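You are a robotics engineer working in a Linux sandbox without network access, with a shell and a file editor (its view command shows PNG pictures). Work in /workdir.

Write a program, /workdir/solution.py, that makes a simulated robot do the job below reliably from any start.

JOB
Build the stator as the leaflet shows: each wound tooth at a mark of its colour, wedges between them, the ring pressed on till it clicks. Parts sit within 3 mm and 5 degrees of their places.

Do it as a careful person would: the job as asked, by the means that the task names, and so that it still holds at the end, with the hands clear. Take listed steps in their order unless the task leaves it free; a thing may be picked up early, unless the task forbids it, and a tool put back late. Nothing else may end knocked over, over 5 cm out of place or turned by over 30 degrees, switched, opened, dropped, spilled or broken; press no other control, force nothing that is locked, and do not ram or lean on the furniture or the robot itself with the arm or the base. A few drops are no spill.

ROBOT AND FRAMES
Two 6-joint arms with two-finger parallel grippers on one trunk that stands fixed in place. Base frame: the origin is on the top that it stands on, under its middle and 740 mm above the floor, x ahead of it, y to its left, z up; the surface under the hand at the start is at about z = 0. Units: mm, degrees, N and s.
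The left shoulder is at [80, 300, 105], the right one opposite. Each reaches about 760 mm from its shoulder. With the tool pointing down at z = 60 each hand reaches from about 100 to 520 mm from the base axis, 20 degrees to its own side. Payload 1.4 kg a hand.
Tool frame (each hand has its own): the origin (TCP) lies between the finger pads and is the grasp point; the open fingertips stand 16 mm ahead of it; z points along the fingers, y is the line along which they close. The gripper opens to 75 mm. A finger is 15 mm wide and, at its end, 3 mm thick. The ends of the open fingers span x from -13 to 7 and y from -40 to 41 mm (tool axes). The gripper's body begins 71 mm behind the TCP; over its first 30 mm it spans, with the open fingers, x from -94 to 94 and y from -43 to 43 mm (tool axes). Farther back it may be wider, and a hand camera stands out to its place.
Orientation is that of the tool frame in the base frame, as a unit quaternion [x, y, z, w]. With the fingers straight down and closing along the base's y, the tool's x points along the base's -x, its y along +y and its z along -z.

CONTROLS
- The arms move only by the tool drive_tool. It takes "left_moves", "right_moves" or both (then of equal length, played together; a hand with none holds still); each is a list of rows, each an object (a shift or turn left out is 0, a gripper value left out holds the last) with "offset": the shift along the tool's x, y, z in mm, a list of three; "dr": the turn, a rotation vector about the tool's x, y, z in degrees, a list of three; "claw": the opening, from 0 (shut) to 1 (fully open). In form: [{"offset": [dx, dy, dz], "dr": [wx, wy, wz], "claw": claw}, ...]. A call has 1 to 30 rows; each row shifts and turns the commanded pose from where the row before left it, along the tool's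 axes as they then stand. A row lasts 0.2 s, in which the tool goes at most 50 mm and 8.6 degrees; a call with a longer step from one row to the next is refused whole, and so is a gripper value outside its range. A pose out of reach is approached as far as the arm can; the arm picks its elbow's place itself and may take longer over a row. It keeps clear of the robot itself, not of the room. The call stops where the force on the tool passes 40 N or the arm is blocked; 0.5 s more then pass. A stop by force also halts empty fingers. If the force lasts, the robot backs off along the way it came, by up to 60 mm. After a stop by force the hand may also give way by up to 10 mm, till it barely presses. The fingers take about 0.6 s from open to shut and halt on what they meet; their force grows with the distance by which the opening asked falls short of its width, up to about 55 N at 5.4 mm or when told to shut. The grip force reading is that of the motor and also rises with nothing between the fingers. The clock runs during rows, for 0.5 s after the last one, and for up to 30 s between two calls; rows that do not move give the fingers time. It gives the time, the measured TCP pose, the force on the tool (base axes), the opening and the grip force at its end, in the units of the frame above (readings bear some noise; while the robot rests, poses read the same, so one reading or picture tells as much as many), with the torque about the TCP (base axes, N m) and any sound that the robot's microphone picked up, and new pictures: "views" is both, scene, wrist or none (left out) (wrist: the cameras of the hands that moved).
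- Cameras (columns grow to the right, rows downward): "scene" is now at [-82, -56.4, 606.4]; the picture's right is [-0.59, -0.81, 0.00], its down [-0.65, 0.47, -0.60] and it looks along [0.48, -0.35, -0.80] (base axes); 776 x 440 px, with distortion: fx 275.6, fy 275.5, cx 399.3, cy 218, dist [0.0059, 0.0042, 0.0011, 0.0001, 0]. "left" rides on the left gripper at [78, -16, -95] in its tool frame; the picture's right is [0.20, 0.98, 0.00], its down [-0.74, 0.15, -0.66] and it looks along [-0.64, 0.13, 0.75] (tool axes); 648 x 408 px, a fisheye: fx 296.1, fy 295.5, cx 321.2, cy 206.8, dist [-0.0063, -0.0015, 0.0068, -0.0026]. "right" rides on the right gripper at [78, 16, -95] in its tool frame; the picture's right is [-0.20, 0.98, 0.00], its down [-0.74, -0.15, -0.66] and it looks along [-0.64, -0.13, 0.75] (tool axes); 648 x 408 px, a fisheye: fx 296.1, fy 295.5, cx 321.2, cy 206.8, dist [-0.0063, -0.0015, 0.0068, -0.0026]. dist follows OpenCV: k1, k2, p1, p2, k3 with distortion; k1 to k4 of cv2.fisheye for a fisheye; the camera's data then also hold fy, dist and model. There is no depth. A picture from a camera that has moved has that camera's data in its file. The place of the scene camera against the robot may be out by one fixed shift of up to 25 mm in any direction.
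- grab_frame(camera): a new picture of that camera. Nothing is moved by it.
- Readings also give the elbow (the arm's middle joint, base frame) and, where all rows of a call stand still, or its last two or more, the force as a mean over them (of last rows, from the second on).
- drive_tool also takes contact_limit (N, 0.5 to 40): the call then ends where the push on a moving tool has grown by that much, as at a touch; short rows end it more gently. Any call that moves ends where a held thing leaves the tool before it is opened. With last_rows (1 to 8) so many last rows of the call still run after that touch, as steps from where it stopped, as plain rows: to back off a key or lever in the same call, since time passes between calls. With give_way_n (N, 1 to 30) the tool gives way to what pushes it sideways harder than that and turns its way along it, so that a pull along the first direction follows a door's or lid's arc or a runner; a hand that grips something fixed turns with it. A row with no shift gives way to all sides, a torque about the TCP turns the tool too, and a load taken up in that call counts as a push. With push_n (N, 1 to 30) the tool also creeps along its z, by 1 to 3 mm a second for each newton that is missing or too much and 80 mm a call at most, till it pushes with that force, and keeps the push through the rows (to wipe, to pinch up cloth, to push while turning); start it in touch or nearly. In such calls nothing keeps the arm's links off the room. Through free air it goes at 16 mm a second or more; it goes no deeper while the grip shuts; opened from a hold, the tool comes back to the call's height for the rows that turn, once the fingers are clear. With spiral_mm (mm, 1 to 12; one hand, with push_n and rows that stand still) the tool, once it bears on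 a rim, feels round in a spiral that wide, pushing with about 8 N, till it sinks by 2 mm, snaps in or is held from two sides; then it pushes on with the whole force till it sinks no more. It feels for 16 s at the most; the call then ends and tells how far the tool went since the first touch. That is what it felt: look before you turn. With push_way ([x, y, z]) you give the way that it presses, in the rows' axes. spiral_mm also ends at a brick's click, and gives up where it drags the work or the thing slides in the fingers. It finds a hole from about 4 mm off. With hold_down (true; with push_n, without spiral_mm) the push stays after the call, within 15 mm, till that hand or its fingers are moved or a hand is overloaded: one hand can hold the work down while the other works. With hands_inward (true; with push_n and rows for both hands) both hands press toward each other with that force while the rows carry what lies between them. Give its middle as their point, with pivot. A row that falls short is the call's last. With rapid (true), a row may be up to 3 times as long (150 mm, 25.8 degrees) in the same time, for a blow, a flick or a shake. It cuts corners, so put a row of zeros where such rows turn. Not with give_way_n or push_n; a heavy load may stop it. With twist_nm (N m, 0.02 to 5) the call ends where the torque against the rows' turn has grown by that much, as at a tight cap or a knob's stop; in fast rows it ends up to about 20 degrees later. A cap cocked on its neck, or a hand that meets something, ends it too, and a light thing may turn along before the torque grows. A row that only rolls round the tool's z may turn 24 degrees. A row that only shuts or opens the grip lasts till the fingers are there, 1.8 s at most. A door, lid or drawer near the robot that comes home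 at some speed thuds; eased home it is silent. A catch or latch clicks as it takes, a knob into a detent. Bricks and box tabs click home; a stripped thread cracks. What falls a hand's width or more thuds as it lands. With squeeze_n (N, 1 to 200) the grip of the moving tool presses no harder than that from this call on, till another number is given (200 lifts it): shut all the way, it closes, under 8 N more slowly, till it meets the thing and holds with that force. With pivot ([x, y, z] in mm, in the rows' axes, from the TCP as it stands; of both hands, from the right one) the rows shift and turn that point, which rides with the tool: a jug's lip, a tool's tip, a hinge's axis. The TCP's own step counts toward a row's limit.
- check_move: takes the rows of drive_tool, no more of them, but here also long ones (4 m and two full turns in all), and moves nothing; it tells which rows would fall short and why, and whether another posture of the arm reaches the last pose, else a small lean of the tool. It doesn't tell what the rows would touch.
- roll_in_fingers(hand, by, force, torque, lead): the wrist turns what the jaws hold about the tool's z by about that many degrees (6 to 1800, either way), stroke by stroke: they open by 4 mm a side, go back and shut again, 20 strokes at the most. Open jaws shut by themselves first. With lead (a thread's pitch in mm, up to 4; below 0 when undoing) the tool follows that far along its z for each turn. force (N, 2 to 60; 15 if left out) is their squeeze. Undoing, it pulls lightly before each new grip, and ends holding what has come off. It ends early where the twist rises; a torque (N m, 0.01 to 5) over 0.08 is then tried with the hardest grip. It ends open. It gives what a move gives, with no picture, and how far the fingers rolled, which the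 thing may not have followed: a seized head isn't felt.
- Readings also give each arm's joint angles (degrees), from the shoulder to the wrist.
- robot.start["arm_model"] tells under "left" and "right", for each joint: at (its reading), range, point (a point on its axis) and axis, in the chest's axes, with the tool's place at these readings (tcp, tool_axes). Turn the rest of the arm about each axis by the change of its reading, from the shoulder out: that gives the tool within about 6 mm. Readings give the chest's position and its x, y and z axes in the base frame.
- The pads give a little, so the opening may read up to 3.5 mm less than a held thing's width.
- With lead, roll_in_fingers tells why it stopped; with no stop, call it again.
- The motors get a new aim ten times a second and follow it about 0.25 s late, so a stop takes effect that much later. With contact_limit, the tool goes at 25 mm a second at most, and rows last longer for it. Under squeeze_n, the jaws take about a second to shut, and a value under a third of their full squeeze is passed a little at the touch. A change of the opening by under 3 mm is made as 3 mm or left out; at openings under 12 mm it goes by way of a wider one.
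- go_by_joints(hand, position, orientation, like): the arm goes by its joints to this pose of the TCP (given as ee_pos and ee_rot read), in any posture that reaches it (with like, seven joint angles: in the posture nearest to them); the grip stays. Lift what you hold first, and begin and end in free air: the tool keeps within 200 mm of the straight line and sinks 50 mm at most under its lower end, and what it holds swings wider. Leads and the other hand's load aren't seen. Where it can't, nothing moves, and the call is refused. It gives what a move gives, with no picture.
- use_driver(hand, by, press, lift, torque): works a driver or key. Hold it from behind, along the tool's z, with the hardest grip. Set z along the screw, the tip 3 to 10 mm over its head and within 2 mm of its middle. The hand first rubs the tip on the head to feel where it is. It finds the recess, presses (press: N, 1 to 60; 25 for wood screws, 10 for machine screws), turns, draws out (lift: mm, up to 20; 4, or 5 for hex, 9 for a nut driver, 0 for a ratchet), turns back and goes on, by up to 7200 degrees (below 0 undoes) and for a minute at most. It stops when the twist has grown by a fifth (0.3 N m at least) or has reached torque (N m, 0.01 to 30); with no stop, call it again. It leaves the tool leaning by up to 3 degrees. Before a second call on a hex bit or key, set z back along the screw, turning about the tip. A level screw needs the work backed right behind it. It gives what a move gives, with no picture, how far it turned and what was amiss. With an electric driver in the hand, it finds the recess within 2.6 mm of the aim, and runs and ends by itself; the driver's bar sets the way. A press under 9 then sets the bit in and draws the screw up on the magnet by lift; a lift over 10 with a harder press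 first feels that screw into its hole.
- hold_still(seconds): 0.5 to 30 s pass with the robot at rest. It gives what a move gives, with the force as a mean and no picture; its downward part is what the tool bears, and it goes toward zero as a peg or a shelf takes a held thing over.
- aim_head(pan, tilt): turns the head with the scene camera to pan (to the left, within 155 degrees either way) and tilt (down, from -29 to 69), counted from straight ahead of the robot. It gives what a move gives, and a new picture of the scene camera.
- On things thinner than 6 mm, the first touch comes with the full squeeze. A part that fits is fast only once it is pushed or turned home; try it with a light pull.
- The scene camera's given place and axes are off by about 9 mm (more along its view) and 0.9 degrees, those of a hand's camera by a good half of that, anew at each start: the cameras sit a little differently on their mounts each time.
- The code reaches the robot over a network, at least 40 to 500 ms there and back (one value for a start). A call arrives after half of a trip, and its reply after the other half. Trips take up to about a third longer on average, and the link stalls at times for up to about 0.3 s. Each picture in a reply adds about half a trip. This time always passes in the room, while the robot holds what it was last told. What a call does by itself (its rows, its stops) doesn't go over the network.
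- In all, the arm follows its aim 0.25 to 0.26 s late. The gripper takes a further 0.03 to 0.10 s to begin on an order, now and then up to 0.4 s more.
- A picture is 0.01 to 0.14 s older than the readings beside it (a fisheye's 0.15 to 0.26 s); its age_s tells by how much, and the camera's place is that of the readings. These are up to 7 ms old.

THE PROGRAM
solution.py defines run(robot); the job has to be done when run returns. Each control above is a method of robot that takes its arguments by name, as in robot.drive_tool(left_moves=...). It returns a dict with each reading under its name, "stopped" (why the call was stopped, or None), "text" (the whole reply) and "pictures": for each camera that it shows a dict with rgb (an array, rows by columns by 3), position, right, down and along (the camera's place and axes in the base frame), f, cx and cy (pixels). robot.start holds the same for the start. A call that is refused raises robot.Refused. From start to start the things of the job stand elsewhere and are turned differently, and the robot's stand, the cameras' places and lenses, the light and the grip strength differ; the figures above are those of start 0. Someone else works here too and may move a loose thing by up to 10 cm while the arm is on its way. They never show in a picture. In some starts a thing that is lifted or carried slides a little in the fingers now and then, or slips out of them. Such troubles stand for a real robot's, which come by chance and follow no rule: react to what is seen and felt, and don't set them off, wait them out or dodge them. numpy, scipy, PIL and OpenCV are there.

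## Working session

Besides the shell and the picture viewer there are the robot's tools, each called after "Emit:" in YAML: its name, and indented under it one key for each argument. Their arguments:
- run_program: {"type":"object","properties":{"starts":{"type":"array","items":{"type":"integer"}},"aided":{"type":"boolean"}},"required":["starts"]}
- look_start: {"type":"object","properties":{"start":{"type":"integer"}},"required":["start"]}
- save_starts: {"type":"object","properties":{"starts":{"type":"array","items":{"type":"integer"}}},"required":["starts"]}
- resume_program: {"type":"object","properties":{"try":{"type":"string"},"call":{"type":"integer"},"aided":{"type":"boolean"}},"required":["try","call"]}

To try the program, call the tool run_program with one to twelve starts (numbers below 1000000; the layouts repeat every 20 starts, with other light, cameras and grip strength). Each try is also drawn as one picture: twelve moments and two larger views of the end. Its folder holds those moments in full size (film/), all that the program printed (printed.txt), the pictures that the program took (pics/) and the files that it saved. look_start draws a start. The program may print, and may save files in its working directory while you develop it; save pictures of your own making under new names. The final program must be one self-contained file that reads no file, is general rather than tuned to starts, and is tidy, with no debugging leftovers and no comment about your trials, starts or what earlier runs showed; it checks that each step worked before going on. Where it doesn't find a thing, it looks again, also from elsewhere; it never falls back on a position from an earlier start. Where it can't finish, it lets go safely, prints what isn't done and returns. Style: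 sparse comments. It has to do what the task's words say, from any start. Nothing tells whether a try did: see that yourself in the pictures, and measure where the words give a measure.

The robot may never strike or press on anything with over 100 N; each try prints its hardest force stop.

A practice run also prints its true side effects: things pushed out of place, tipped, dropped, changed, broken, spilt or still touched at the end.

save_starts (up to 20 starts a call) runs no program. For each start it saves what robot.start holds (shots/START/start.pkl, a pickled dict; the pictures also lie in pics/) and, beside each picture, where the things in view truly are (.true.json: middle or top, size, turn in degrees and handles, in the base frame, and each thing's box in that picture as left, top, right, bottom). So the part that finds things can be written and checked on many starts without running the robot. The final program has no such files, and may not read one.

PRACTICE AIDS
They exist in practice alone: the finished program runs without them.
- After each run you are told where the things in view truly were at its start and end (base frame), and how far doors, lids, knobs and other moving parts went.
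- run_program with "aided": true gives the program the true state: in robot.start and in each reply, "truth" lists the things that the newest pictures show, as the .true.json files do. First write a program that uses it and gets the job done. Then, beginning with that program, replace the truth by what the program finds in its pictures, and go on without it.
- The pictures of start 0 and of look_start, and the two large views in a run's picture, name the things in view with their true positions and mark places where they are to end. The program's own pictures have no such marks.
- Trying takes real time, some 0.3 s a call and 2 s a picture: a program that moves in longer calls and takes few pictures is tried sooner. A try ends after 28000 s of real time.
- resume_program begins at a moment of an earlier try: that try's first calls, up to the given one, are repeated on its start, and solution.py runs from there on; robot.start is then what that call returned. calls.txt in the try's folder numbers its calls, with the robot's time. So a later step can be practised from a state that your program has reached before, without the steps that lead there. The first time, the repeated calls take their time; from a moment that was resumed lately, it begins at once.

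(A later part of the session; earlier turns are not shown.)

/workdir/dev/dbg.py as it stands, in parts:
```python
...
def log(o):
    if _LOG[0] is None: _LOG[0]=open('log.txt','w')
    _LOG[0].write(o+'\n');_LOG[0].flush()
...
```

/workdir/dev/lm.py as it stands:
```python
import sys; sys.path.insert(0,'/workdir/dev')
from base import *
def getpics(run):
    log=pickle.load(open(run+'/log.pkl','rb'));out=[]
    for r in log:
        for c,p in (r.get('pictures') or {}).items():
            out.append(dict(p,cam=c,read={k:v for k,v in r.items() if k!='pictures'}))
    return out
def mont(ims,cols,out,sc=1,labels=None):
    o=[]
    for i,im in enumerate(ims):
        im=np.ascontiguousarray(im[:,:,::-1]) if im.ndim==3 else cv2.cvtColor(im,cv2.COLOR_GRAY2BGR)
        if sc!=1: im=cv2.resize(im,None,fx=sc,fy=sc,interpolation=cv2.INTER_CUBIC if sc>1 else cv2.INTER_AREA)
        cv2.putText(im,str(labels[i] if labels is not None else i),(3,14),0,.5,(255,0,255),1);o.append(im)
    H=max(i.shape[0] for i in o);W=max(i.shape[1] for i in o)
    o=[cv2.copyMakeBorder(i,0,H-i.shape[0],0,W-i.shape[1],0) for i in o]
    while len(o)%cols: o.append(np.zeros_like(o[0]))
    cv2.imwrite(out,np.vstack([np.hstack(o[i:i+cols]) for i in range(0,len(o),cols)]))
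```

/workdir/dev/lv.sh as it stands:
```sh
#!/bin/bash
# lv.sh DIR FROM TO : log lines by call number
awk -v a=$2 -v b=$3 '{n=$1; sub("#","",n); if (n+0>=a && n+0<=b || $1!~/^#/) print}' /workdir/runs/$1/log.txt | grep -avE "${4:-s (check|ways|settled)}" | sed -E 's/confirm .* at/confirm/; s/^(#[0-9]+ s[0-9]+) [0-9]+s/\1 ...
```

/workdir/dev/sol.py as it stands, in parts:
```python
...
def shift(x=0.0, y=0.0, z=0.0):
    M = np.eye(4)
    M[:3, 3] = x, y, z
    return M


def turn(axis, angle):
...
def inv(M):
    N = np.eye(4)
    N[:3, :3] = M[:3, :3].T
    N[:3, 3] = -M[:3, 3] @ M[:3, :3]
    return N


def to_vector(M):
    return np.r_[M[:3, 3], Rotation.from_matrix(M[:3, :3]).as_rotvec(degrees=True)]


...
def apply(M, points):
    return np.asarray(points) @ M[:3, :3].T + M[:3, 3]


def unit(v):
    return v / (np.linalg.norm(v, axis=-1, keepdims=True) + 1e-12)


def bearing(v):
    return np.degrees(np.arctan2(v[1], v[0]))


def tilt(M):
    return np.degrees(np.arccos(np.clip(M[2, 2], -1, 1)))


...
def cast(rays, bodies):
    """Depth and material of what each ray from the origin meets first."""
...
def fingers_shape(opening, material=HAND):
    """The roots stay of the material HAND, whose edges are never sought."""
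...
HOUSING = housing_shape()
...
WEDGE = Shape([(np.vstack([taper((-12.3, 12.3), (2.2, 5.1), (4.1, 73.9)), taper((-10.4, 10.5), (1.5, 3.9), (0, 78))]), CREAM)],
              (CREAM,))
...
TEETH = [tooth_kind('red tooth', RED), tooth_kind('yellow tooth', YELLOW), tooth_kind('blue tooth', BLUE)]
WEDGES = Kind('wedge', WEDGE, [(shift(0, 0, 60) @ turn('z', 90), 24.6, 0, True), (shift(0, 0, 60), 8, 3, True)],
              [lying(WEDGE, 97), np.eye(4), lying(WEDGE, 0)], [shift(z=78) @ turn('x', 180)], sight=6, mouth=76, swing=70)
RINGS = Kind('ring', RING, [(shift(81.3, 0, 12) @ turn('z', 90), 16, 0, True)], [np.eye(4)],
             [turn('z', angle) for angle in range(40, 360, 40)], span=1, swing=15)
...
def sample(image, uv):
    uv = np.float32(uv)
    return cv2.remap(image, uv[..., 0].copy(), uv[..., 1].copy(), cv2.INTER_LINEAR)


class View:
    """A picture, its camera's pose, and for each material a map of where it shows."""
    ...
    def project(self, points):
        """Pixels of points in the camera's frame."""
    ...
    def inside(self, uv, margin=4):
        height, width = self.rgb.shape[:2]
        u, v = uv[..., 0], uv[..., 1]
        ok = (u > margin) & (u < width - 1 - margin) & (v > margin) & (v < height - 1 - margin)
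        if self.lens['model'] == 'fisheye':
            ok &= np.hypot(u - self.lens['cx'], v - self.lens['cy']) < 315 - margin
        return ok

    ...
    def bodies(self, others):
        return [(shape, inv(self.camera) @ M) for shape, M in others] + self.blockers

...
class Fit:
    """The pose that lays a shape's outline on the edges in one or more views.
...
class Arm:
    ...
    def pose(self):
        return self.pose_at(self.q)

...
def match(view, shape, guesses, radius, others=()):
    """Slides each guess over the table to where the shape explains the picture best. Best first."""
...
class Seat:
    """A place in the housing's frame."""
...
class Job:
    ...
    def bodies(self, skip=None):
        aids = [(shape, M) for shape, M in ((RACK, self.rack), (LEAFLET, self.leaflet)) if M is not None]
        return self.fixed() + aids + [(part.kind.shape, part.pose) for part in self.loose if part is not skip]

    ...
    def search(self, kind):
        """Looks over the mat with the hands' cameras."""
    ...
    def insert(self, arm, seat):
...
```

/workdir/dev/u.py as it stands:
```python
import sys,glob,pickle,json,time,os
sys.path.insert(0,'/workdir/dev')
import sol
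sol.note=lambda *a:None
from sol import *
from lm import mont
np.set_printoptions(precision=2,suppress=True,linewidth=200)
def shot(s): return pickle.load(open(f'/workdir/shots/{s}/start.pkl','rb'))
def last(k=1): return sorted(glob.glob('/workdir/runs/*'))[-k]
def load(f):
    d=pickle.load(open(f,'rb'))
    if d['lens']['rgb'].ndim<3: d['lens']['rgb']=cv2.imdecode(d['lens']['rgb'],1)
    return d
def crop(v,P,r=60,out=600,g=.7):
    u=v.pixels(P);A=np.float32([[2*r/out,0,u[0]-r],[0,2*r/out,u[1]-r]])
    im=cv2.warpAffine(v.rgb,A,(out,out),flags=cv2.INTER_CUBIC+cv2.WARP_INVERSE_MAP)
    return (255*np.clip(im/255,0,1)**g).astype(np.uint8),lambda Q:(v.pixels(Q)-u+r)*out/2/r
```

```bash
cd /workdir; cat src/e_find.py; sed -n 1,60p src/a_geom.py
```

```text
# ---------------------------------------------------------------- finding things

CELL = 3.0
GROUND = np.dstack(np.meshgrid(np.arange(-150, 850, CELL), np.arange(-850, 850, CELL), indexing='ij'))


def match(view, shape, guesses, radius, others=()):
    """Slides each guess over the table to where the shape explains the picture best. Best first."""
    to_camera = inv(view.camera)
    centre = apply(to_camera @ guesses[0], shape.middle)
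    distance, right = np.linalg.norm(centre), unit(np.cross([0, 1, 0], centre))
    step = max(shape.radius / 26, 0.7 * distance / view.lens['f'])
    n, slack = int(1.1 * shape.radius / step) + 2, int(radius / step)
    grid = np.arange(-n - slack, n + slack + 1)[:, None] * step
    rays = unit(centre + (grid * right)[None] + (grid * np.cross(unit(centre), right))[:, None])
    uv = view.project(rays)
    seen = view.inside(uv, 0) & (cast(rays.reshape(-1, 3), view.bodies(others))[0] > distance).reshape(uv.shape[:2])
    maps = {material: sample(image, uv) for material, image in view.maps.items()}
    maps[STEEL] = 0.4 - sum(maps[material] for material in (*COLOURS, COPPER))
    evidence = {m: np.float32(seen * (maps[m] - 0.6 * maps[MAT] - 0.2)) for m in set(shape.materials)}
    window = rays[slack:slack + 2 * n + 1, slack:slack + 2 * n + 1].reshape(-1, 3)
    results = []
    for guess in guesses:
        labels = cast(window, [(shape, to_camera @ guess)])[1].reshape(2 * n + 1, -1)
        score = sum(cv2.matchTemplate(evidence[m], np.float32(labels == m), cv2.TM_CCORR) for m in evidence)
        i, j = np.unravel_index(score.argmax(), score.shape)
        ray, middle = view.camera[:3, :3] @ rays[i + n, j + n], apply(guess, shape.middle)
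        spot = view.camera[:3, 3] + ray * (middle[2] - view.camera[2, 3]) / ray[2]
        results.append((score[i, j], score[i, j] / (labels != NONE).sum(), shift(*spot - middle) @ guess))
    return [result[1:] for result in sorted(results, key=lambda result: -result[0])]


def turned(spot, rest, step, span):
    return [shift(*spot[:2]) @ turn('z', yaw) @ rest for yaw in range(0, span, step)]


def peaks(image, least, gap):
    image = image.copy()
    while image.max() > least:
        spot = GROUND[np.unravel_index(image.argmax(), image.shape)]
        yield spot
        image[disc(spot, gap)] = 0


def disc(spot, radius):
    return np.linalg.norm(GROUND - spot[:2], axis=2) < radius


def blur(image, size):
    return cv2.GaussianBlur(image, (0, 0), size / CELL)


def find_housing(view, others=()):
    """By the pattern of its coloured marks."""
    layers = []
    for radius, z in ((82, RIM), (94, 8.8)):
        maps = [cv2.dilate(view.overhead(GROUND, z, view.maps[colour]), np.ones((3, 3))) for colour in COLOURS]
        layers.append((radius, [np.pad(2 * blur(m, 3) - blur(m, 14) * 2, 40) for m in maps]))
    best = -np.inf, None
    for yaw in range(0, 120, 3):
        score = np.zeros(GROUND.shape[:2], np.float32)
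        for (radius, maps), k in itertools.product(layers, range(9)):
            i, j = np.round(40 + arc(radius / CELL, [yaw + 40 * k], [0])[0, :2]).astype(int)
            score += maps[k % 3][i:i + score.shape[0], j:j + score.shape[1]]
        if score.max() > best[0]:
            best = score.max(), shift(*GROUND[np.unravel_index(score.argmax(), score.shape)]) @ turn('z', yaw)
    return Fit([(view, HOUSING)], best[1], (20, 20, 20, 3, 3, 5), others, (10, 6, 4, 3, 2))


def find_mat(view):
    """The part of the ground that the mat covers, as a mask."""
    seen = cv2.morphologyEx(np.uint8(view.overhead(GROUND, 0, view.maps[MAT]) > 0.5), cv2.MORPH_OPEN, np.ones((7, 7)))
    _, labels, sizes, _ = cv2.connectedComponentsWithStats(seen)
    large = seen * (sizes[:, cv2.CC_STAT_AREA] > 2500)[labels]
    if not large.any():
        raise Trouble('the mat is not in sight')
    hull = cv2.fillConvexPoly(np.zeros(seen.shape, np.uint8), cv2.convexHull(cv2.findNonZero(large)), 1)
    return (cv2.erode(hull, np.ones((15, 15))) > 0) & (GROUND[..., 0] > 0)


def find_leaflet(view, mat):
    """By the lower edge of the largest white patch."""
    value = view.rgb.max(2)
    paper = view.maps[STEEL] * (value > 1.25 * np.median(value[view.maps[MAT] > 0.5]))
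    seen = np.uint8(blur(view.overhead(GROUND, 0, paper), 6) * mat * (GROUND[..., 0] > 150) > 0.5)
    _, labels, sizes, _ = cv2.connectedComponentsWithStats(seen)
    if not seen.any():
        return None
    patch = GROUND[labels == 1 + sizes[1:, cv2.CC_STAT_AREA].argmax()]
    corners = cv2.approxPolyDP(cv2.convexHull(np.float32(patch)), 10, True)[:, 0]
    edges = [shift(*(a + b) / 2) @ turn('z', bearing(b - a) - 90)
             for a, b in zip(corners, np.roll(corners, 1, 0)) if np.linalg.norm(b - a) > 200]
    return min(edges, key=lambda M: np.linalg.norm(M[:2, 3]), default=None)


def resting(kind, M):
    """How far a part that rests on the table may be off its guessed pose, in its own axes."""
    up = np.abs(M[2, :3]) > 0.8
    return np.r_[np.where(up, 4, 10), np.where(up, 0.05 if kind is RINGS else 12, 2)]


def locate(view, kind, spot, radius, others):
    """The likeliest pose of a loose part near a spot, and how well it explains the picture."""
    sharp = view.lens['model'] == 'fisheye'
    best = -1, None
    for rest in kind.rests:
        guesses = match(view, kind.shape, turned(spot, rest, 15, kind.span), radius, others)
        if guesses[0][0] < max(best[0] - 0.1, 0.08) and kind is not RINGS:
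            continue
        opposite = [g for g in guesses if g[1][:3, 0] @ guesses[0][1][:3, 0] < 0]
        for _, guess in guesses[:1] + opposite[:1]:
            spread, reaches = resting(kind, guess) * (1 if sharp else 0.5), (8, 5, 3, 2) if sharp else (3, 2)
            fit = Fit([(view, kind.shape)], guess, spread, others, reaches)
            afloat = np.clip(abs(apply(fit.pose, kind.shape.corners)[:, 2].min()) - 12, 0, 20) / 40
            worth = match(view, kind.shape, [fit.pose], 0, others)[0][0] * (0.6 + 0.5 * fit.score - afloat)
            if worth > best[0]:
                best = worth, shift(*fit.pose[:2, 3]) if kind is RINGS else fit.pose
        if best[0] > 0.33 and rest is kind.rests[0]:
            break
    return best


def likely_spots(view, kind, region):
    if kind is WEDGES:  # the leaflet and the floor have their colour too
        region = region & (blur(view.overhead(GROUND, 0, view.maps[MAT]), 30) > 0.4)
    if kind is not RINGS:
        return peaks(blur(view.overhead(GROUND, kind.sight, view.maps[kind.shape.keys[0]]), 10) * region, 0.08, 45)
    distance = np.hypot(*np.meshgrid(*[np.arange(-36, 37) * CELL] * 2))

    def share(material, inner, outer):
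        kernel = np.float32((distance > inner) & (distance < outer))
        return cv2.filter2D(view.overhead(GROUND, 10, view.maps[material]), -1, kernel / kernel.sum())

    return peaks(share(DARK, 75, 88) * share(MAT, 40, 66) * region, 0.6, 100)


def find_loose(view, kinds, region, others):
    """The loose parts in a region of the ground."""
    found = [(*locate(view, kind, spot, 30, others), kind)
             for kind in kinds for spot in itertools.islice(likely_spots(view, kind, region), 12 if kind is WEDGES else 6)]
    parts = []
    for worth, M, kind in sorted(found, key=lambda each: -each[0]):
        if M is not None and (kind is RINGS or worth > (0.28 if np.linalg.norm((M - view.camera)[:3, 3]) < 330 else 0.17)):
            part = Part(kind, M)
            if not any(part.overlaps(other) for other in parts):
                parts.append(part)
    return parts


def rack_shape(pockets, yaw=0):
    wedges = [(apply(pocket @ turn('z', yaw), WEDGE.corners), CREAM) for pocket in pockets]
    return Shape([(RACK.corners, WOOD)] + wedges, (WOOD, CREAM))


def find_rack(view, pockets, region, others):
    kind = Kind('rack', rack_shape(pockets), [], [np.eye(4)])
    wood = blur(view.overhead(GROUND, 25, view.maps[WOOD]) * region, 30) * (blur(np.float32(region), 40) > 0.7)
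    spots = itertools.islice(peaks(wood, 0.15, 120), 3)
    worth, M = max([locate(view, kind, spot, 40, others) for spot in spots] + [(0, None)], key=lambda each: each[0])
    return M if worth > 0.2 else None
"""Builds the stator: nine wound teeth, nine wedges between them, and the ring on top.

Units are mm, degrees and N. Poses are 4x4 matrices.
"""
import contextlib
import heapq
import itertools

import cv2
import numpy as np
from scipy.optimize import linear_sum_assignment
from scipy.spatial import ConvexHull, distance_matrix
from scipy.spatial.transform import Rotation


class Trouble(Exception):
    """A step did not work."""


# ---------------------------------------------------------------- poses

def shift(x=0.0, y=0.0, z=0.0):
    M = np.eye(4)
    M[:3, 3] = x, y, z
    return M


def turn(axis, angle):
    i, j = {'x': (1, 2), 'y': (2, 0), 'z': (0, 1)}[axis]
    M = np.eye(4)
    M[i, i] = M[j, j] = np.cos(np.radians(angle))
    M[j, i] = np.sin(np.radians(angle))
    M[i, j] = -M[j, i]
    return M


def inv(M):
    N = np.eye(4)
    N[:3, :3] = M[:3, :3].T
    N[:3, 3] = -M[:3, 3] @ M[:3, :3]
    return N


def to_vector(M):
    return np.r_[M[:3, 3], Rotation.from_matrix(M[:3, :3]).as_rotvec(degrees=True)]


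def from_vector(v):
    M = shift(*v[:3])
    M[:3, :3] = Rotation.from_rotvec(v[3:], degrees=True).as_matrix()
    return M


def apply(M, points):
    return np.asarray(points) @ M[:3, :3].T + M[:3, 3]


def unit(v):
    return v / (np.linalg.norm(v, axis=-1, keepdims=True) + 1e-12)
```

```bash
cd /workdir; export OMP_NUM_THREADS=1; cat > /tmp/t1.py <<'E'
import sys; sys.path.insert(0,'/workdir/dev')
from u import *
import collections
L=sorted(glob.glob('/workdir/runs/0[45]*/v*_held.pkl'))
c=collections.Counter()
for f in L:
    d=pickle.load(open(f,'rb')); c[d['kind'].split()[-1],round(d['width']/8)]+=1
print(c)
print(len(glob.glob('/workdir/runs/0[45]*/v*_confirm.pkl')))
E
python /tmp/t1.py; du -sh runs; df -h /workdir | tail -1
```

```text
Counter({('tooth', 5): 27, ('ring', 2): 20, ('wedge', 3): 20, ('wedge', 1): 11, ('tooth', 4): 6})
1537
8.8G	runs
/dev/vda        252G   11G   71G  13% /
```

```bash
cd /workdir; export OMP_NUM_THREADS=1; cat > /tmp/cov.py <<'E'
import sys; sys.path.insert(0,'/workdir/dev')
from u import *
def coverage(view, shape, poses, others):
    to_camera, key = inv(view.camera), shape.keys[0]
    centre = apply(to_camera @ poses[0], shape.middle)
    right = unit(np.cross([0, 1, 0], centre))
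    grid = np.linspace(-1.7, 1.7, 110)[:, None] * shape.radius
    rays = unit(centre + (grid * right)[None] + (grid * np.cross(unit(centre), right))[:, None])
    uv, rays = view.project(rays), rays.reshape(-1, 3)
    behind, material = cast(rays, view.bodies(others))
    evidence = ((sample(view.maps[key], uv) - 0.4) * view.inside(uv, 0)).ravel() * (material != key)
    casts = (cast(rays, [(shape, to_camera @ M)]) for M in poses)
    return np.array([evidence[(label == key) & (depth < behind)].sum() for depth, label in casts])
K={k.name:k for k in TEETH+[WEDGES,RINGS]}
def stator(d,H,skip=None):
    job=Job.__new__(Job)
    steps=[[Seat(kind, turn('z', 40 * k) @ shift(58.2, 0, 8)) for k in range(first, 9, 3)] for first, kind in enumerate(TEETH)]
    steps.append([Seat(WEDGES, turn('z', 20 + 40 * k) @ shift(57.2, 0, 8)) for k in range(9)])
    return [(s.kind.shape,H@s.pose) for st,f in zip(steps,d['filled']) for s,x in zip(st,f) if x and (skip is None or np.linalg.norm(s.pose[:3,3]-skip[:3,3])>3)]
def tile(v,shape,Ms,txt,r=110,out=260):
    im,f=crop(v,apply(Ms[0],shape.middle),r,out);im=np.ascontiguousarray(im)
    for M,c in zip(Ms,[(255,0,255),(0,255,255),(255,255,0)]):
        for p in f(apply(M,shape.points)): cv2.circle(im,tuple(np.round(p).astype(int)),0,c,-1)
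    for k,t in enumerate(txt.split('\n')): cv2.putText(im,t,(2,12+13*k),0,.42,(255,255,255),1)
    return im
def sheet(T,cols=5,name='/tmp/m.png'):
    T=T+[T[0]*0]*(-len(T)%cols);cv2.imwrite(name,np.vstack([np.hstack(T[k:k+cols]) for k in range(0,len(T),cols)])[:,:,::-1])
E
cat > /tmp/t2.py <<'E'
import sys; sys.path.insert(0,'/tmp')
from cov import *
L=sorted(glob.glob('/workdir/runs/0[45]*/v*_held.pkl'));T=[]
for f in L:
    d=load(f)
    if d['kind']!='wedge': continue
    mount=inv(d['tool'])@d['camera'];v=View(d['lens'],d['camera'],[(fingers_shape(d['width']),inv(mount))]);H=d['housing']
    others=[(HOUSING,H)]+stator(d,H);t=time.time()
    slides=[shift(x,0,z+10)@turn('y',a)@shift(z=-10) for x,z,a in itertools.product((0,-4,4,-8,8),(0,-5,5,10,15),(0,-7,7,-14,14,-24,24,-36,36))]
    G=[d['tool']@s@d['hold']@turn('z',yaw) for yaw in (0,180) for s in slides]
    c=coverage(v,WEDGE,G,others);idx=[0,len(slides)]+list(np.argsort(-c)[:6])
    fits=[Fit([(v,WEDGE)],G[i],(3,3,4,3,3,3),others,(6,3,2)) for i in idx]
    c2=coverage(v,WEDGE,[d['held']]+[x.pose for x in fits],others)
    m=c2[1:]*np.array([0.6+0.4*x.score for x in fits]);b=fits[int(m.argmax())]
    tw=[x for x in d['truth'] or [] if 'wedge' in x['name']];tw=min(tw,key=lambda x:np.linalg.norm(x['centre']-apply(b.pose,WEDGE.middle))) if tw else None
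    name=f.split('/')[-2]+' '+f.split('/')[-1][:4]
    print(name,'w%.0f'%d['width'],'old %.0f new %.0f/%.2f'%(c2[0],c2[1+m.argmax()],b.score),to_vector(inv(d['held'])@b.pose).round(0),'tilt old %.0f new %.0f true %s'%(tilt(d['held']),tilt(b.pose),tw and tw['tilt']),'%.1fs'%(time.time()-t))
    T.append(tile(v,WEDGE,[d['held'],b.pose],name))
sheet(T[-20:])
E
python /tmp/t2.py
```

```text
041_start89 v081 w8 old 89 new 111/0.67 [-19.  -2.  11.   5.  21.   2.] tilt old 13 new 13 true 0 0.4s
041_start89 v083 w8 old 98 new 128/0.55 [-25.  -4.  25.   1.  26.   7.] tilt old 12 new 14 true 0 0.3s
042_start95 v076 w9 old 230 new 230/0.95 [ 0.  0.  0.  0. -0. -0.] tilt old 3 new 2 true 0 0.4s
042_start97 v090 w6 old 133 new 381/0.46 [ 44.   7.  18.   6. -46.   3.] tilt old 24 new 22 true 50 0.4s
049_start140 v065 w24 old 350 new 472/0.86 [ 2.  5.  9. 12. -5. -5.] tilt old 11 new 2 true 0 0.5s
049_start140 v067 w24 old 416 new 445/0.68 [-2. -3.  6.  2.  0.  2.] tilt old 8 new 10 true 11 0.5s
049_start140 v087 w24 old 380 new 412/0.87 [-2. -4. 11.  4. -2. -1.] tilt old 3 new 7 true 4 0.5s
049_start140 v103 w24 old 400 new 416/0.78 [-2. -4.  7.  7. -3. -1.] tilt old 2 new 5 true 1 0.5s
049_start140 v151 w24 old 360 new 439/0.57 [-4. -7. 15.  0.  2.  0.] tilt old 2 new 0 true 2 0.5s
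049_start140 v169 w24 old 409 new 417/0.72 [   2.    0.    1.    1.    1. -179.] tilt old 2 new 1 true 2 0.4s
049_start140 v184 w24 old 378 new 405/0.36 [-1. -3.  5. -1. -0.  5.] tilt old 16 new 17 true 8 0.5s
049_start140 v187 w24 old 302 new 346/0.80 [-2. -3.  8. -0.  0. -1.] tilt old 12 new 12 true 10 0.4s
049_start140 v209 w24 old 298 new 346/0.52 [ -1.  -7. -13.   2.   8. 179.] tilt old 7 new 12 true 176 0.5s
049_start140 v336 w24 old 132 new 134/0.54 [-0. -1.  3.  0.  1. -1.] tilt old 4 new 3 true 6 0.5s
049_start140 v338 w24 old 129 new 142/0.44 [  -1.    5.   -6.   -1.    1. -175.] tilt old 1 new 2 true 1 0.5s
049_start140 v340 w24 old 250 new 245/0.42 [ 1. -1.  2.  0.  0. -1.] tilt old 11 new 10 true 10 0.5s
049_start140 v342 w23 old 217 new 217/0.39 [ 0. -0.  1.  0. -0.  0.] tilt old 0 new 1 true 1 0.5s
049_start140 v344 w24 old 239 new 253/0.39 [  1.   1.  -0.  -2.   3. 178.] tilt old 6 new 9 true 6 0.5s
049_start140 v347 w24 old 256 new 336/0.44 [  5. -19.  -4.  -6.  28. 177.] tilt old 11 new 8 true 7 0.5s
049_start140 v350 w24 old 242 new 345/0.43 [ -3.  22.   7.   8. -38. 175.] tilt old 5 new 25 true 16 0.6s
049_start140 v353 w24 old 339 new 472/0.66 [  3. -26.   1. -22.  -3.  -3.] tilt old 44 new 62 true 61 0.5s
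049_start151 v059 w23 old 426 new 425/0.96 [ 0. -0. -1.  0.  0.  0.] tilt old 1 new 1 true 1 0.5s
050_start178 v055 w9 old 240 new 255/0.97 [-2.  0.  3.  0.  2. -1.] tilt old 4 new 3 true 3 0.5s
050_start178 v074 w24 old 299 new 379/0.97 [ -1.  -6.   3.   1.   3. 179.] tilt old 5 new 6 true 5 0.5s
050_start178 v076 w24 old 382 new 383/0.97 [ 0. -0.  1.  0. -0. -0.] tilt old 14 new 14 true 14 0.5s
051_start189 v085 w9 old 62 new 140/0.91 [  7.   4. -12.   7. -11.  -3.] tilt old 7 new 13 true 13 0.4s
051_start189 v088 w9 old -19 new 55/0.34 [ 22.  -2.  -5.  -4. -11.  -3.] tilt old 12 new 22 true 30 0.5s
051_start189 v090 w9 old -13 new 56/0.23 [ 18.  -1.  -0.  -2.   8. 177.] tilt old 13 new 13 true 30 0.4s
051_start189 v097 w9 old 183 new 183/0.91 [-12.   3.   0.   2.   9.   0.] tilt old 3 new 7 true 2 0.4s
051_start189 v111 w9 old 164 new 174/0.55 [-4. -0.  7.  0.  1.  1.] tilt old 1 new 1 true 30 0.5s
051_start189 v113 w9 old 146 new 211/0.28 [ -28.   -2.   -6.  -39.    2. -175.] tilt old 1 new 25 true 30 0.4s
```

View /tmp/m.png

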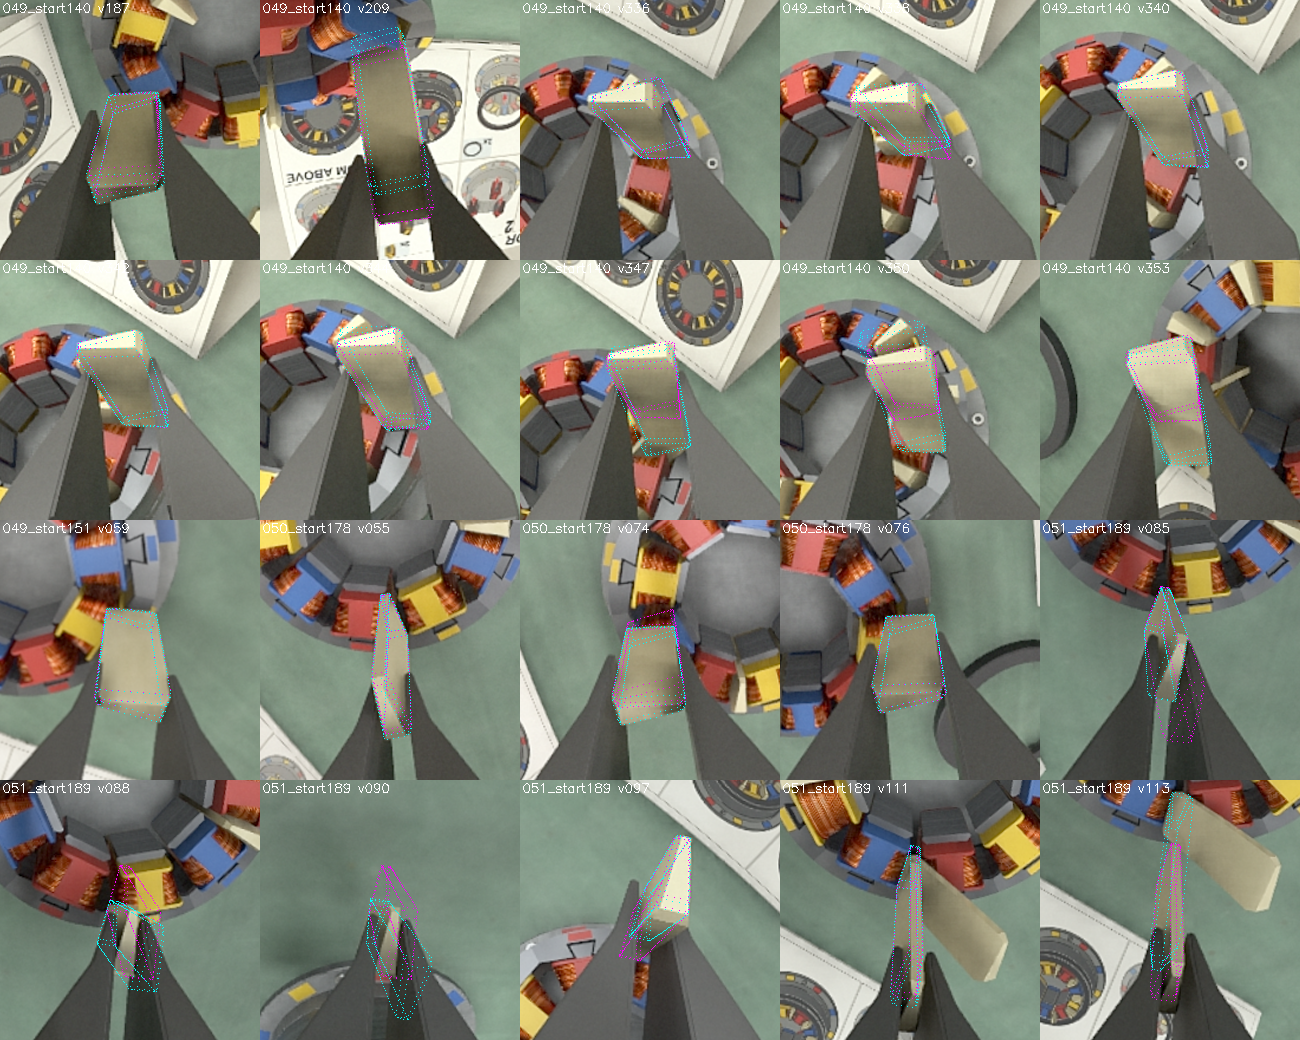

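```bash
cd /workdir; bash dev/lv.sh 051_start189 826 845 's (check|ways)' 190 | grep -av "^   #[0-7]" | head -24; cat > /tmp/t3.py <<'E'
import re,glob,numpy as np
A=[]
for f in sorted(glob.glob('/workdir/runs/04[5-9]*/log.txt')+glob.glob('/workdir/runs/05*/log.txt')):
    if '049_start140' in f or '049_start143' in f: continue
    kind=None;cur=[]
    for l in open(f,errors='ignore'):
        m=re.match(r'#(\d+) s\d+ \d+s (\w+) (.*)',l)
        if not m: continue
        n,tag,r=m.groups()
        if tag=='plan': kind=r.split()[0];w=re.search(r' w(\d+)',r).group(1);tl=int(re.search(r'tilt (\d+)',r).group(1))
        if kind!='wedge': continue
        if tag=='down':
            v=[float(x) for x in re.findall(r'-?\d+\.\d',r)];cur.append((int(n),v))
        elif tag=='regrip': cur=[]
        elif tag in('sight','confirm','trouble') and cur:
            A.append((f.split('/')[-2],w,tl,tag,cur,r));cur=[]
ok=[a for a in A if a[3]=='confirm'];print(len(A),len(ok))
def show(a): print(a[0],a[4][0][0],'w'+a[1],'t%d'%a[2],a[3][:4],' | '.join('%.0f/%.0f n%.0f,%.0f r%.0f F%.0f'%(v[0],v[1],v[2],v[3],np.hypot(v[4],v[5]),v[9]) for n,v in a[4]),re.sub(r'.*TRUE','',a[5])[:26] if a[3]=='confirm' else '')
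last=np.array([a[4][-1][1] for a in ok]);mid=np.array([a[4][-2][1] for a in ok if len(a[4])>1])
for nm,X in(('mid',mid),('last',last)):
    print(nm,'depth',np.percentile(X[:,0],[0,1,5,50]).round(1),'nx',np.percentile(X[:,2],[0,1,50,99,100]).round(1),'ny',np.percentile(X[:,3],[0,1,99,100]).round(1),'Fz',np.percentile(X[:,9],[50,95,99,100]).round(1))
for a in A:
    if a[3]!='confirm' or len(a[4])>3 or a[2]>25 or max(v[9] for n,v in a[4])>9.5: show(a)
E
python /tmp/t3.py | cut -c1-170 | head -70
```

```text
#828 s126 settled 3 [0.9 -0.7 0.0] [1.8 -0.4 1.2]
#833 s126 settled 4 [-2.5 0.1 2.0] [0.8 1.2 10.5]
#833 s126 down depth 7.5 of 56.7 nose [21.2 3.9] rot [0.3 0.1 0.1] F [0.8 1.2 10.5]
#834 s126 down depth 10.3 of 56.7 nose [13.8 0.5] rot [-0.5 -2.5 1.1] F [0.1 2.0 3.3]
#835 s126 down depth 20.6 of 56.7 nose [13.1 -4.5] rot [-0.8 -2.3 0.4] F [3.2 2.4 11.6]
#836 s126 down depth 22.7 of 56.7 nose [12.9 -5.3] rot [-3.5 -3.9 0.1] F [1.2 3.5 20.6]
   #837 stopped in row 1 (left hand): the force on the tool passed its limit at 88 N (the readings are from after the stop); the commanded pose is now the measured one
#839 s127 confirm [0.2 -0.4 0.0 0.0 0.0 -0.3] TRUE r -18.8 z 81.0 dyaw -4 tilt 30
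#841 s128 confirm [2.4 0.1 -0.0 -0.0 0.0 -0.0] TRUE r -18.8 z 81.0 dyaw -4 tilt 30
#842 s129 trouble the wedge is not in its place @[390.2 194.0 137.3]
#844 s130 survey rin[431.3 -146.9] wed[178.8 -6.5] wed[117.6 -133.0] wed[460.0 204.9]L rack [192.1 -90.3]
#845 s130 plan wedge [169.6 -136.9] left w8 cost 5.0 roll -38 tilt 10 -> seat -60
348 307
mid depth [17.1 18.3 19.1 21.1] nx [-4.8 -2.9 -0.4  2.3 13.1] ny [-4.5 -2.3  1.8  3.3] Fz [ 1.   2.2  2.7 11.6]
last depth [20.2 41.3 46.1 50.4] nx [-3.3 -3.  -0.5  2.7 12.9] ny [-5.3 -2.7  2.1  2.9] Fz [ 1.   3.9  5.2 20.6]
049_start151 656 w25 t10 sigh 1/49 n16,-3 r1 F12 
049_start151 696 w25 t11 sigh 8/51 n1,-1 r5 F2 | 16/51 n-0,1 r3 F0 
049_start151 708 w25 t11 sigh 12/51 n-1,-1 r4 F2 | 16/51 n1,1 r3 F-1 
049_start154 385 w25 t11 sigh 12/49 n2,-2 r2 F-1 | 17/49 n0,1 r1 F-2 
049_start158 408 w25 t0 sigh 6/53 n-0,-2 r4 F-2 | 16/53 n2,-1 r3 F0 
049_start159 420 w8 t0 sigh 3/52 n16,-3 r1 F9 | 3/52 n10,-1 r2 F2 | 4/52 n10,-1 r2 F18 
049_start159 432 w8 t0 sigh 2/50 n17,-2 r1 F11 
050_start143 580 w25 t1 sigh 4/49 n17,1 r1 F12 | 3/49 n15,4 r3 F10 
050_start162 468 w25 t1 sigh 1/49 n15,4 r2 F12 
050_start164 689 w25 t30 conf 7/47 n2,2 r1 F2 | 20/47 n2,0 r1 F2 | 47/47 n-3,2 r0 F2  r 2.6 z 47.0 dyaw -1 tilt
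050_start165 339 w25 t1 sigh 3/51 n15,-4 r4 F11 | 3/51 n13,-4 r5 F10 | 4/51 n13,-4 r4 F10 
050_start169 1172 w8 t4 sigh 5/49 n16,-2 r1 F14 | 4/49 n13,-1 r3 F8 | 5/49 n13,-1 r2 F20 
050_start169 1185 w8 t4 sigh 3/48 n17,0 r0 F11 | 3/48 n14,1 r3 F4 | 4/48 n14,2 r2 F20 
050_start169 1199 w8 t4 sigh 6/50 n18,2 r0 F15 | 6/50 n16,3 r3 F6 | 7/50 n15,3 r3 F18 
050_start169 1211 w8 t4 sigh 5/49 n16,-1 r1 F13 | 5/49 n13,1 r3 F6 | 6/49 n13,-0 r2 F20 
050_start169 1223 w8 t4 sigh 6/50 n14,-2 r1 F12 | 6/50 n12,1 r2 F6 | 7/50 n11,-0 r2 F19 
050_start169 1237 w8 t4 sigh 6/50 n17,1 r1 F10 | 5/50 n15,1 r3 F6 | 6/50 n14,1 r2 F16 
050_start169 1254 w8 t4 trou 6/50 n16,-2 r1 F10 | 5/50 n13,-1 r2 F3 | 6/50 n13,-1 r2 F17 
050_start170 281 w25 t11 sigh 2/50 n16,-4 r2 F12 
050_start171 487 w25 t0 sigh 1/51 n13,-1 r1 F13 
050_start178 489 w25 t11 sigh 2/50 n15,-2 r4 F8 
051_start186 495 w8 t0 sigh -1/47 n17,-3 r2 F15 
051_start186 502 w8 t0 sigh -1/46 n16,-2 r2 F11 
051_start186 512 w8 t0 sigh -1/47 n22,-4 r2 F13 
051_start189 486 w25 t1 sigh 5/50 n13,-3 r0 F11 | 4/50 n11,-2 r3 F11 | 5/50 n12,-2 r4 F20 
051_start189 501 w25 t1 sigh 3/50 n12,-2 r0 F11 | 2/50 n4,0 r2 F7 | 4/50 n6,-1 r3 F16 
051_start189 510 w25 t1 sigh 2/49 n21,-2 r0 F13 
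051_start189 519 w25 t1 sigh 3/50 n14,-1 r0 F12 | 2/50 n11,0 r3 F10 
051_start189 531 w25 t1 sigh 4/49 n22,-4 r0 F9 | 2/49 n18,-2 r4 F9 
051_start189 542 w25 t1 sigh 3/49 n14,-4 r0 F10 
051_start189 625 w8 t1 trou 3/45 n15,-1 r1 F10 | 5/45 n3,-3 r1 F8 | 10/45 n-16,-1 r3 F14 
051_start189 684 w8 t38 conf 10/21 n-1,-2 r29 F0 | 19/21 n0,-2 r28 F-1 | 20/21 n-2,-3 r28 F2  r -10.1 z 102.0 dyaw 0 ti
051_start189 742 w8 t11 sigh 9/59 n0,-7 r1 F2 | 10/59 n1,-6 r3 F7 
051_start189 769 w8 t11 sigh 5/58 n8,-7 r3 F3 | 11/58 n6,-7 r3 F12 
051_start189 778 w8 t11 sigh 8/57 n14,-2 r3 F1 | 16/57 n15,-4 r3 F6 
051_start189 793 w8 t11 sigh 8/60 n11,1 r2 F2 | 12/60 n12,-3 r3 F3 
051_start189 807 w8 t11 sigh 7/60 n11,-2 r2 F2 | 9/60 n11,-4 r3 F9 
051_start189 819 w8 t11 sigh 5/59 n8,-4 r2 F3 | 10/59 n9,-8 r3 F11 
051_start189 833 w8 t11 conf 8/57 n21,4 r0 F10 | 10/57 n14,0 r3 F3 | 21/57 n13,-4 r2 F12 | 23/57 n13,-5 r5 F21  r -18.8 z 81.0 dyaw -4 ti
051_start189 865 w8 t11 sigh 8/54 n5,-2 r1 F1 | 16/54 n2,-1 r1 F2 
051_start189 875 w8 t11 sigh 10/54 n2,-2 r0 F1 | 17/54 n1,-1 r1 F1 
051_start194 513 w25 t11 sigh 12/49 n-1,-2 r2 F0 | 16/49 n0,-1 r2 F-1 
051_start199 380 w8 t1 sigh 5/52 n16,-3 r1 F10 | 4/52 n13,-3 r3 F8 | 6/52 n12,-4 r4 F15 
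051_start199 464 w25 t0 sigh 11/50 n3,2 r4 F2 | 16/50 n0,0 r3 F0 
```

```bash
cd /workdir; bash dev/lv.sh 050_start169 1155 1186 's (check|ways|settled)|^   #' 150 | head -14;  bash dev/lv.sh 051_start189 470 502 's (check|ways|settled)|^   #' 150 | head -14; bash dev/lv.sh 051_start186 484 525 's (check|ways|settled)|^   #' 150 | head -16
```

```text
#1156 s81 inspect 0.81 [173.2 121.6 49.6] yaw 97 tilt 4 up [-0.1 0.0] moved 13
#1157 s81 plan wedge [173.2 121.6] left w8 cost 3.0 roll -22 tilt 4 -> seat 60
#1160 s81 grip w 9.0 off [-0.1 -0.3 1.6]
#1163 s82 sight 0.92 dhold [0.8 0.9 2.1 -2.4 4.9 0.3] H 0.96 dH [0.3 0.2 -0.8]
#1168 s83 sight 0.96 dhold [-0.3 -0.1 0.1 -0.0 0.6 0.5] H 0.97 dH [-0.7 1.7 -0.8]
#1172 s83 down depth 5.1 of 48.6 nose [15.7 -1.9] rot [-0.7 0.6 0.1] F [-0.1 -1.5 13.9]
#1173 s83 down depth 4.3 of 48.6 nose [13.3 -0.8] rot [-0.4 -3.0 -0.2] F [-2.2 2.6 7.9]
#1174 s83 down depth 5.4 of 48.6 nose [12.9 -1.3] rot [-1.2 -1.4 -0.0] F [2.0 -0.8 20.5]
#1176 s84 sight 0.97 dhold [0.3 0.0 0.8 0.0 -1.0 -0.9] H 0.93 dH [-2.5 -1.2 -0.4]
#1182 s85 sight 0.97 dhold [-0.1 -0.0 -0.2 0.1 0.1 0.6] H 0.96 dH [0.2 2.3 -1.2]
#1185 s85 down depth 3.4 of 48.1 nose [16.9 0.5] rot [-0.3 0.4 -0.1] F [-0.3 -0.3 10.9]
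#1186 s85 down depth 2.9 of 48.1 nose [14.5 1.4] rot [-0.0 -2.8 -0.3] F [-1.6 3.5 4.4]
#470 s63 grip w 23.5 off [0.6 -1.7 1.0]
#473 s64 sight 0.95 dhold [-0.6 0.1 1.5 -0.3 0.4 0.2] H 0.94 dH [-0.5 -1.2 0.4]
#476 s65 sight 0.98 dhold [-0.1 -0.1 0.3 0.1 0.2 0.3] H 0.89 dH [0.4 -3.4 1.6]
#486 s65 down depth 4.7 of 50.1 nose [13.3 -3.1] rot [-0.1 -0.1 0.1] F [-2.3 0.7 11.2]
#487 s65 down depth 3.7 of 50.1 nose [11.4 -1.9] rot [0.5 -2.7 -0.2] F [1.3 -2.6 10.8]
#488 s65 down depth 5.0 of 50.1 nose [11.7 -1.9] rot [0.5 -3.6 -0.2] F [1.3 -0.4 19.6]
#490 s66 sight 0.99 dhold [0.3 -0.1 0.2 0.1 -0.4 -0.2] H 0.92 dH [2.0 -0.6 0.4]
#498 s67 sight 0.99 dhold [-0.1 -0.1 0.1 0.0 0.1 0.1] H 0.88 dH [1.9 -0.2 2.0]
#501 s67 down depth 3.4 of 49.9 nose [12.5 -2.2] rot [-0.1 -0.0 0.4] F [2.4 -3.3 10.6]
#502 s67 down depth 2.5 of 49.9 nose [4.3 0.2] rot [0.3 -1.9 0.3] F [3.0 -3.5 6.8]
#485 s72 grip w 8.0 off [-0.5 -0.6 1.2]
#488 s73 sight 0.94 dhold [1.6 0.3 4.8 -0.0 -0.5 -2.2] H 0.97 dH [0.2 0.7 0.9]
#491 s74 sight 0.94 dhold [-0.3 0.1 -0.2 0.3 1.7 -0.3] H 0.96 dH [0.2 0.5 0.8]
#495 s74 down depth -0.7 of 47.2 nose [16.9 -2.7] rot [-1.5 0.4 0.4] F [0.7 -0.3 14.8]
#497 s75 sight 0.94 dhold [-0.7 0.1 -0.0 0.1 0.8 -0.2] H 0.96 dH [-0.7 -0.7 0.6]
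#499 s76 sight 0.94 dhold [0.4 0.1 1.2 0.1 -0.2 -0.4] H 0.96 dH [0.1 2.1 1.3]
#502 s76 down depth -1.1 of 46.0 nose [16.4 -2.4] rot [-1.4 0.6 0.1] F [0.7 -1.2 10.9]
#504 s77 sight 0.94 dhold [-0.6 -0.1 -0.8 -0.1 0.2 0.2] H 0.96 dH [-0.9 -0.4 0.9]
#507 s78 sight 0.95 dhold [-0.4 0.0 -0.6 0.0 0.4 0.2] H 0.96 dH [0.6 1.9 0.8]
#512 s78 down depth -0.6 of 47.3 nose [22.3 -3.6] rot [-1.4 0.6 0.5] F [1.9 1.2 13.3]
#514 s79 sight 0.95 dhold [-0.2 -0.1 0.1 -0.0 0.5 -0.1] H 0.96 dH [-0.9 -0.6 0.5]
#516 s80 sight 0.96 dhold [-0.1 -0.0 0.1 0.0 0.1 0.0] H 0.96 dH [0.3 1.8 0.9]
#521 s80 down depth 10.2 of 47.0 nose [0.9 2.1] rot [0.2 -0.2 0.3] F [-3.7 -0.8 -1.2]
#522 s80 down depth 21.3 of 47.0 nose [-2.5 0.4] rot [-0.2 0.3 -0.3] F [3.9 4.1 1.7]
#523 s80 down depth 47.0 of 47.0 nose [1.2 -1.0] rot [-0.4 -0.1 0.1] F [-0.4 -0.5 1.2]
```

```bash
cd /workdir; export OMP_NUM_THREADS=1; cat > /tmp/t4.py <<'E'
import sys; sys.path.insert(0,'/tmp')
from cov import *
import re
part=int(sys.argv[1]);R=[]
runs=sorted(glob.glob('/workdir/runs/049_*')+glob.glob('/workdir/runs/05*')+glob.glob('/workdir/runs/04[23]_*'))[part::2]
for run in runs:
  logs={}
  for l in open(run+'/log.txt',errors='ignore'):
    m=re.match(r'#\d+ s(\d+) \d+s confirm (.*)',l)
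    if m: logs[int(m.group(1))]=m.group(2)
  for f in sorted(glob.glob(run+'/v*_confirm.pkl')):
    k=int(f.split('/')[-1][1:4]);l=logs.get(k,'');m=re.search(r'TRUE r (\S+) z (\S+) dyaw (\S+) tilt (\S+)',l)
    tr=[float(x) for x in m.groups()] if m else None
    odd=tr is not None and (tr[1]>49 or 43.5<tr[1]<46 or 3<tr[3]<177)
    if not odd and k%5: continue
    if '049_start14' in f and not odd: continue
    d=load(f);H=d['housing'];S=d['seat'];a=round(bearing(S[:,0])%360/20);wedge=a%2==1
    kind=WEDGES if wedge else TEETH[a//2%3]
    hand='left' if 0 else None
    v=View(d['lens'],d['camera'],[]);others=[(HOUSING,H)]+stator(d,H,S);t=time.time()
    v.blockers=[(fingers_shape(45 if not wedge else 30),inv(shift(78,0,-95)))][:0]
    P=H@S
    e=Fit([(v,kind.shape)],P,(4,1.5,.3,.3,.3,3) if wedge else (1.5,1.5,3,1.5,1.5,3),others,(5,3,2))
    G=[P@shift(x,0,up+10)@turn('y',a)@shift(z=-10) for up in range(0,57,7) for x,a in (itertools.product((0,-8,8),(0,-8,8,-18,18,-30)) if wedge else [(0,0)])]
    c=coverage(v,kind.shape,G,others)
    fits=[e]+[Fit([(v,kind.shape)],G[i],(2,1.5,4,1.5,3,3),others,(5,3,2)) for i in np.argsort(-c)[:5]]
    c2=coverage(v,kind.shape,[x.pose for x in fits],others);m=np.maximum(c2,1)*np.array([.3+x.score for x in fits]);j=1+m[1:].argmax()
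    er=inv(P)@fits[j].pose;cr=apply(er,kind.crown)-kind.crown
    R.append((f,wedge,odd,tr,m[j]/m[0],c2[0],c2[j],e.score,fits[j].score,cr,tilt(er),time.time()-t))
pickle.dump(R,open('/tmp/r%d.pkl'%part,'wb'))
E
(python /tmp/t4.py 0 & python /tmp/t4.py 1; wait); cat > /tmp/t5.py <<'E'
import pickle,numpy as np
R=pickle.load(open('/tmp/r0.pkl','rb'))+pickle.load(open('/tmp/r1.pkl','rb'))
for w in (1,0):
    N=[r for r in R if r[1]==w and not r[2]];print('wedge',w,len(N),'ratio pct',np.percentile([r[4] for r in N],[50,90,97,100]).round(2),'t',np.mean([r[-1] for r in N]).round(2))
    for r in sorted(N,key=lambda r:-r[4])[:5]+[r for r in R if r[1]==w and r[2]][:22]:
        print('ODD' if r[2] else '   ',r[0].split('/')[-2],r[0].split('/')[-1][:4],r[3],'ratio %.2f cov %.0f %.0f sc %.2f %.2f'%r[4:9],r[9].round(0),'%.0f'%r[10])
E
python /tmp/t5.py
```

```text
wedge 1 152 ratio pct [1.   1.11 1.19 2.34] t 0.35
    042_start86 v045 [-4.0, 47.0, 0.0, 0.0] ratio 2.34 cov 132 150 sc 0.33 1.00 [-3.  0. -1.] 5
    051_start189 v140 [2.7, 47.0, -1.0, 0.0] ratio 1.37 cov 93 95 sc 0.59 0.88 [2. 0. 0.] 2
    042_start97 v075 [2.2, 47.0, 1.0, 0.0] ratio 1.24 cov 156 156 sc 0.73 0.97 [2. 0. 0.] 1
    042_start98 v080 [-1.1, 47.0, -2.0, 0.0] ratio 1.22 cov 105 114 sc 0.76 0.90 [-8.  1.  4.] 7
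    042_start97 v225 [1.7, 47.0, 1.0, 0.0] ratio 1.20 cov 96 98 sc 0.70 0.88 [ 2. -0.  1.] 8
ODD 049_start140 v109 [-5.5, 48.0, -2.0, 13.0] ratio 8.01 cov 60 164 sc 0.07 0.79 [-15.   1.   0.] 15
ODD 049_start140 v110 [-5.5, 48.0, -2.0, 13.0] ratio 5.28 cov 70 173 sc 0.23 0.82 [-14.   1.   0.] 12
ODD 049_start140 v119 [2.1, 96.0, -4.0, 32.0] ratio 3.82 cov 125 247 sc 0.01 0.30 [ 0.  0. 15.] 7
ODD 049_start140 v120 [2.1, 96.0, -4.0, 32.0] ratio 2.09 cov 143 195 sc 0.11 0.33 [-21.  -1.   4.] 17
ODD 049_start140 v171 [9.0, 100.0, -169.0, 6.0] ratio 8.99 cov 162 735 sc 0.16 0.61 [ 4.  3. 54.] 6
ODD 049_start140 v172 [9.0, 100.0, -169.0, 6.0] ratio 9.09 cov 152 688 sc 0.18 0.66 [ 5.  2. 52.] 4
ODD 049_start140 v190 [-0.3, 48.0, 0.0, 8.0] ratio 1.12 cov 117 125 sc 0.83 0.89 [-6.  0.  2.] 6
ODD 051_start189 v099 [-10.1, 102.0, 0.0, 24.0] ratio 0.87 cov 111 150 sc 0.63 0.30 [-32.   4.  -8.] 29
ODD 051_start189 v100 [2.4, 103.0, -1.0, 30.0] ratio 1.27 cov 17 22 sc 0.44 0.44 [-3.  2. -2.] 5
ODD 051_start189 v101 [2.4, 103.0, -1.0, 30.0] ratio 6.21 cov 75 173 sc 0.00 0.51 [16.  2. -3.] 8
ODD 051_start189 v127 [-18.8, 81.0, -4.0, 30.0] ratio 6.08 cov 84 371 sc 0.08 0.22 [-23.   1.  51.] 11
ODD 051_start189 v128 [-18.8, 81.0, -4.0, 30.0] ratio 9.78 cov 138 534 sc 0.02 0.50 [-38.   2.  32.] 31
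wedge 0 114 ratio pct [1.01 1.03 1.04 1.04] t 0.45
    043_start101 v010 [nan, 42.0, 1.0, 0.0] ratio 1.04 cov 242 244 sc 0.47 0.50 [ 0. -1. -2.] 1
    051_start165 v010 [nan, 42.0, -1.0, 0.0] ratio 1.04 cov 232 235 sc 0.58 0.60 [ 0.  1. -1.] 0
    043_start118 v005 [nan, 42.0, 2.0, 0.0] ratio 1.04 cov 242 242 sc 0.55 0.58 [-0. -0. -1.] 1
    050_start165 v005 [nan, 42.0, -0.0, 0.0] ratio 1.04 cov 244 243 sc 0.66 0.70 [-1. -0. -1.] 1
    051_start165 v005 [nan, 42.0, 3.0, 0.0] ratio 1.03 cov 251 251 sc 0.63 0.66 [-1. -1. -1.] 0
```

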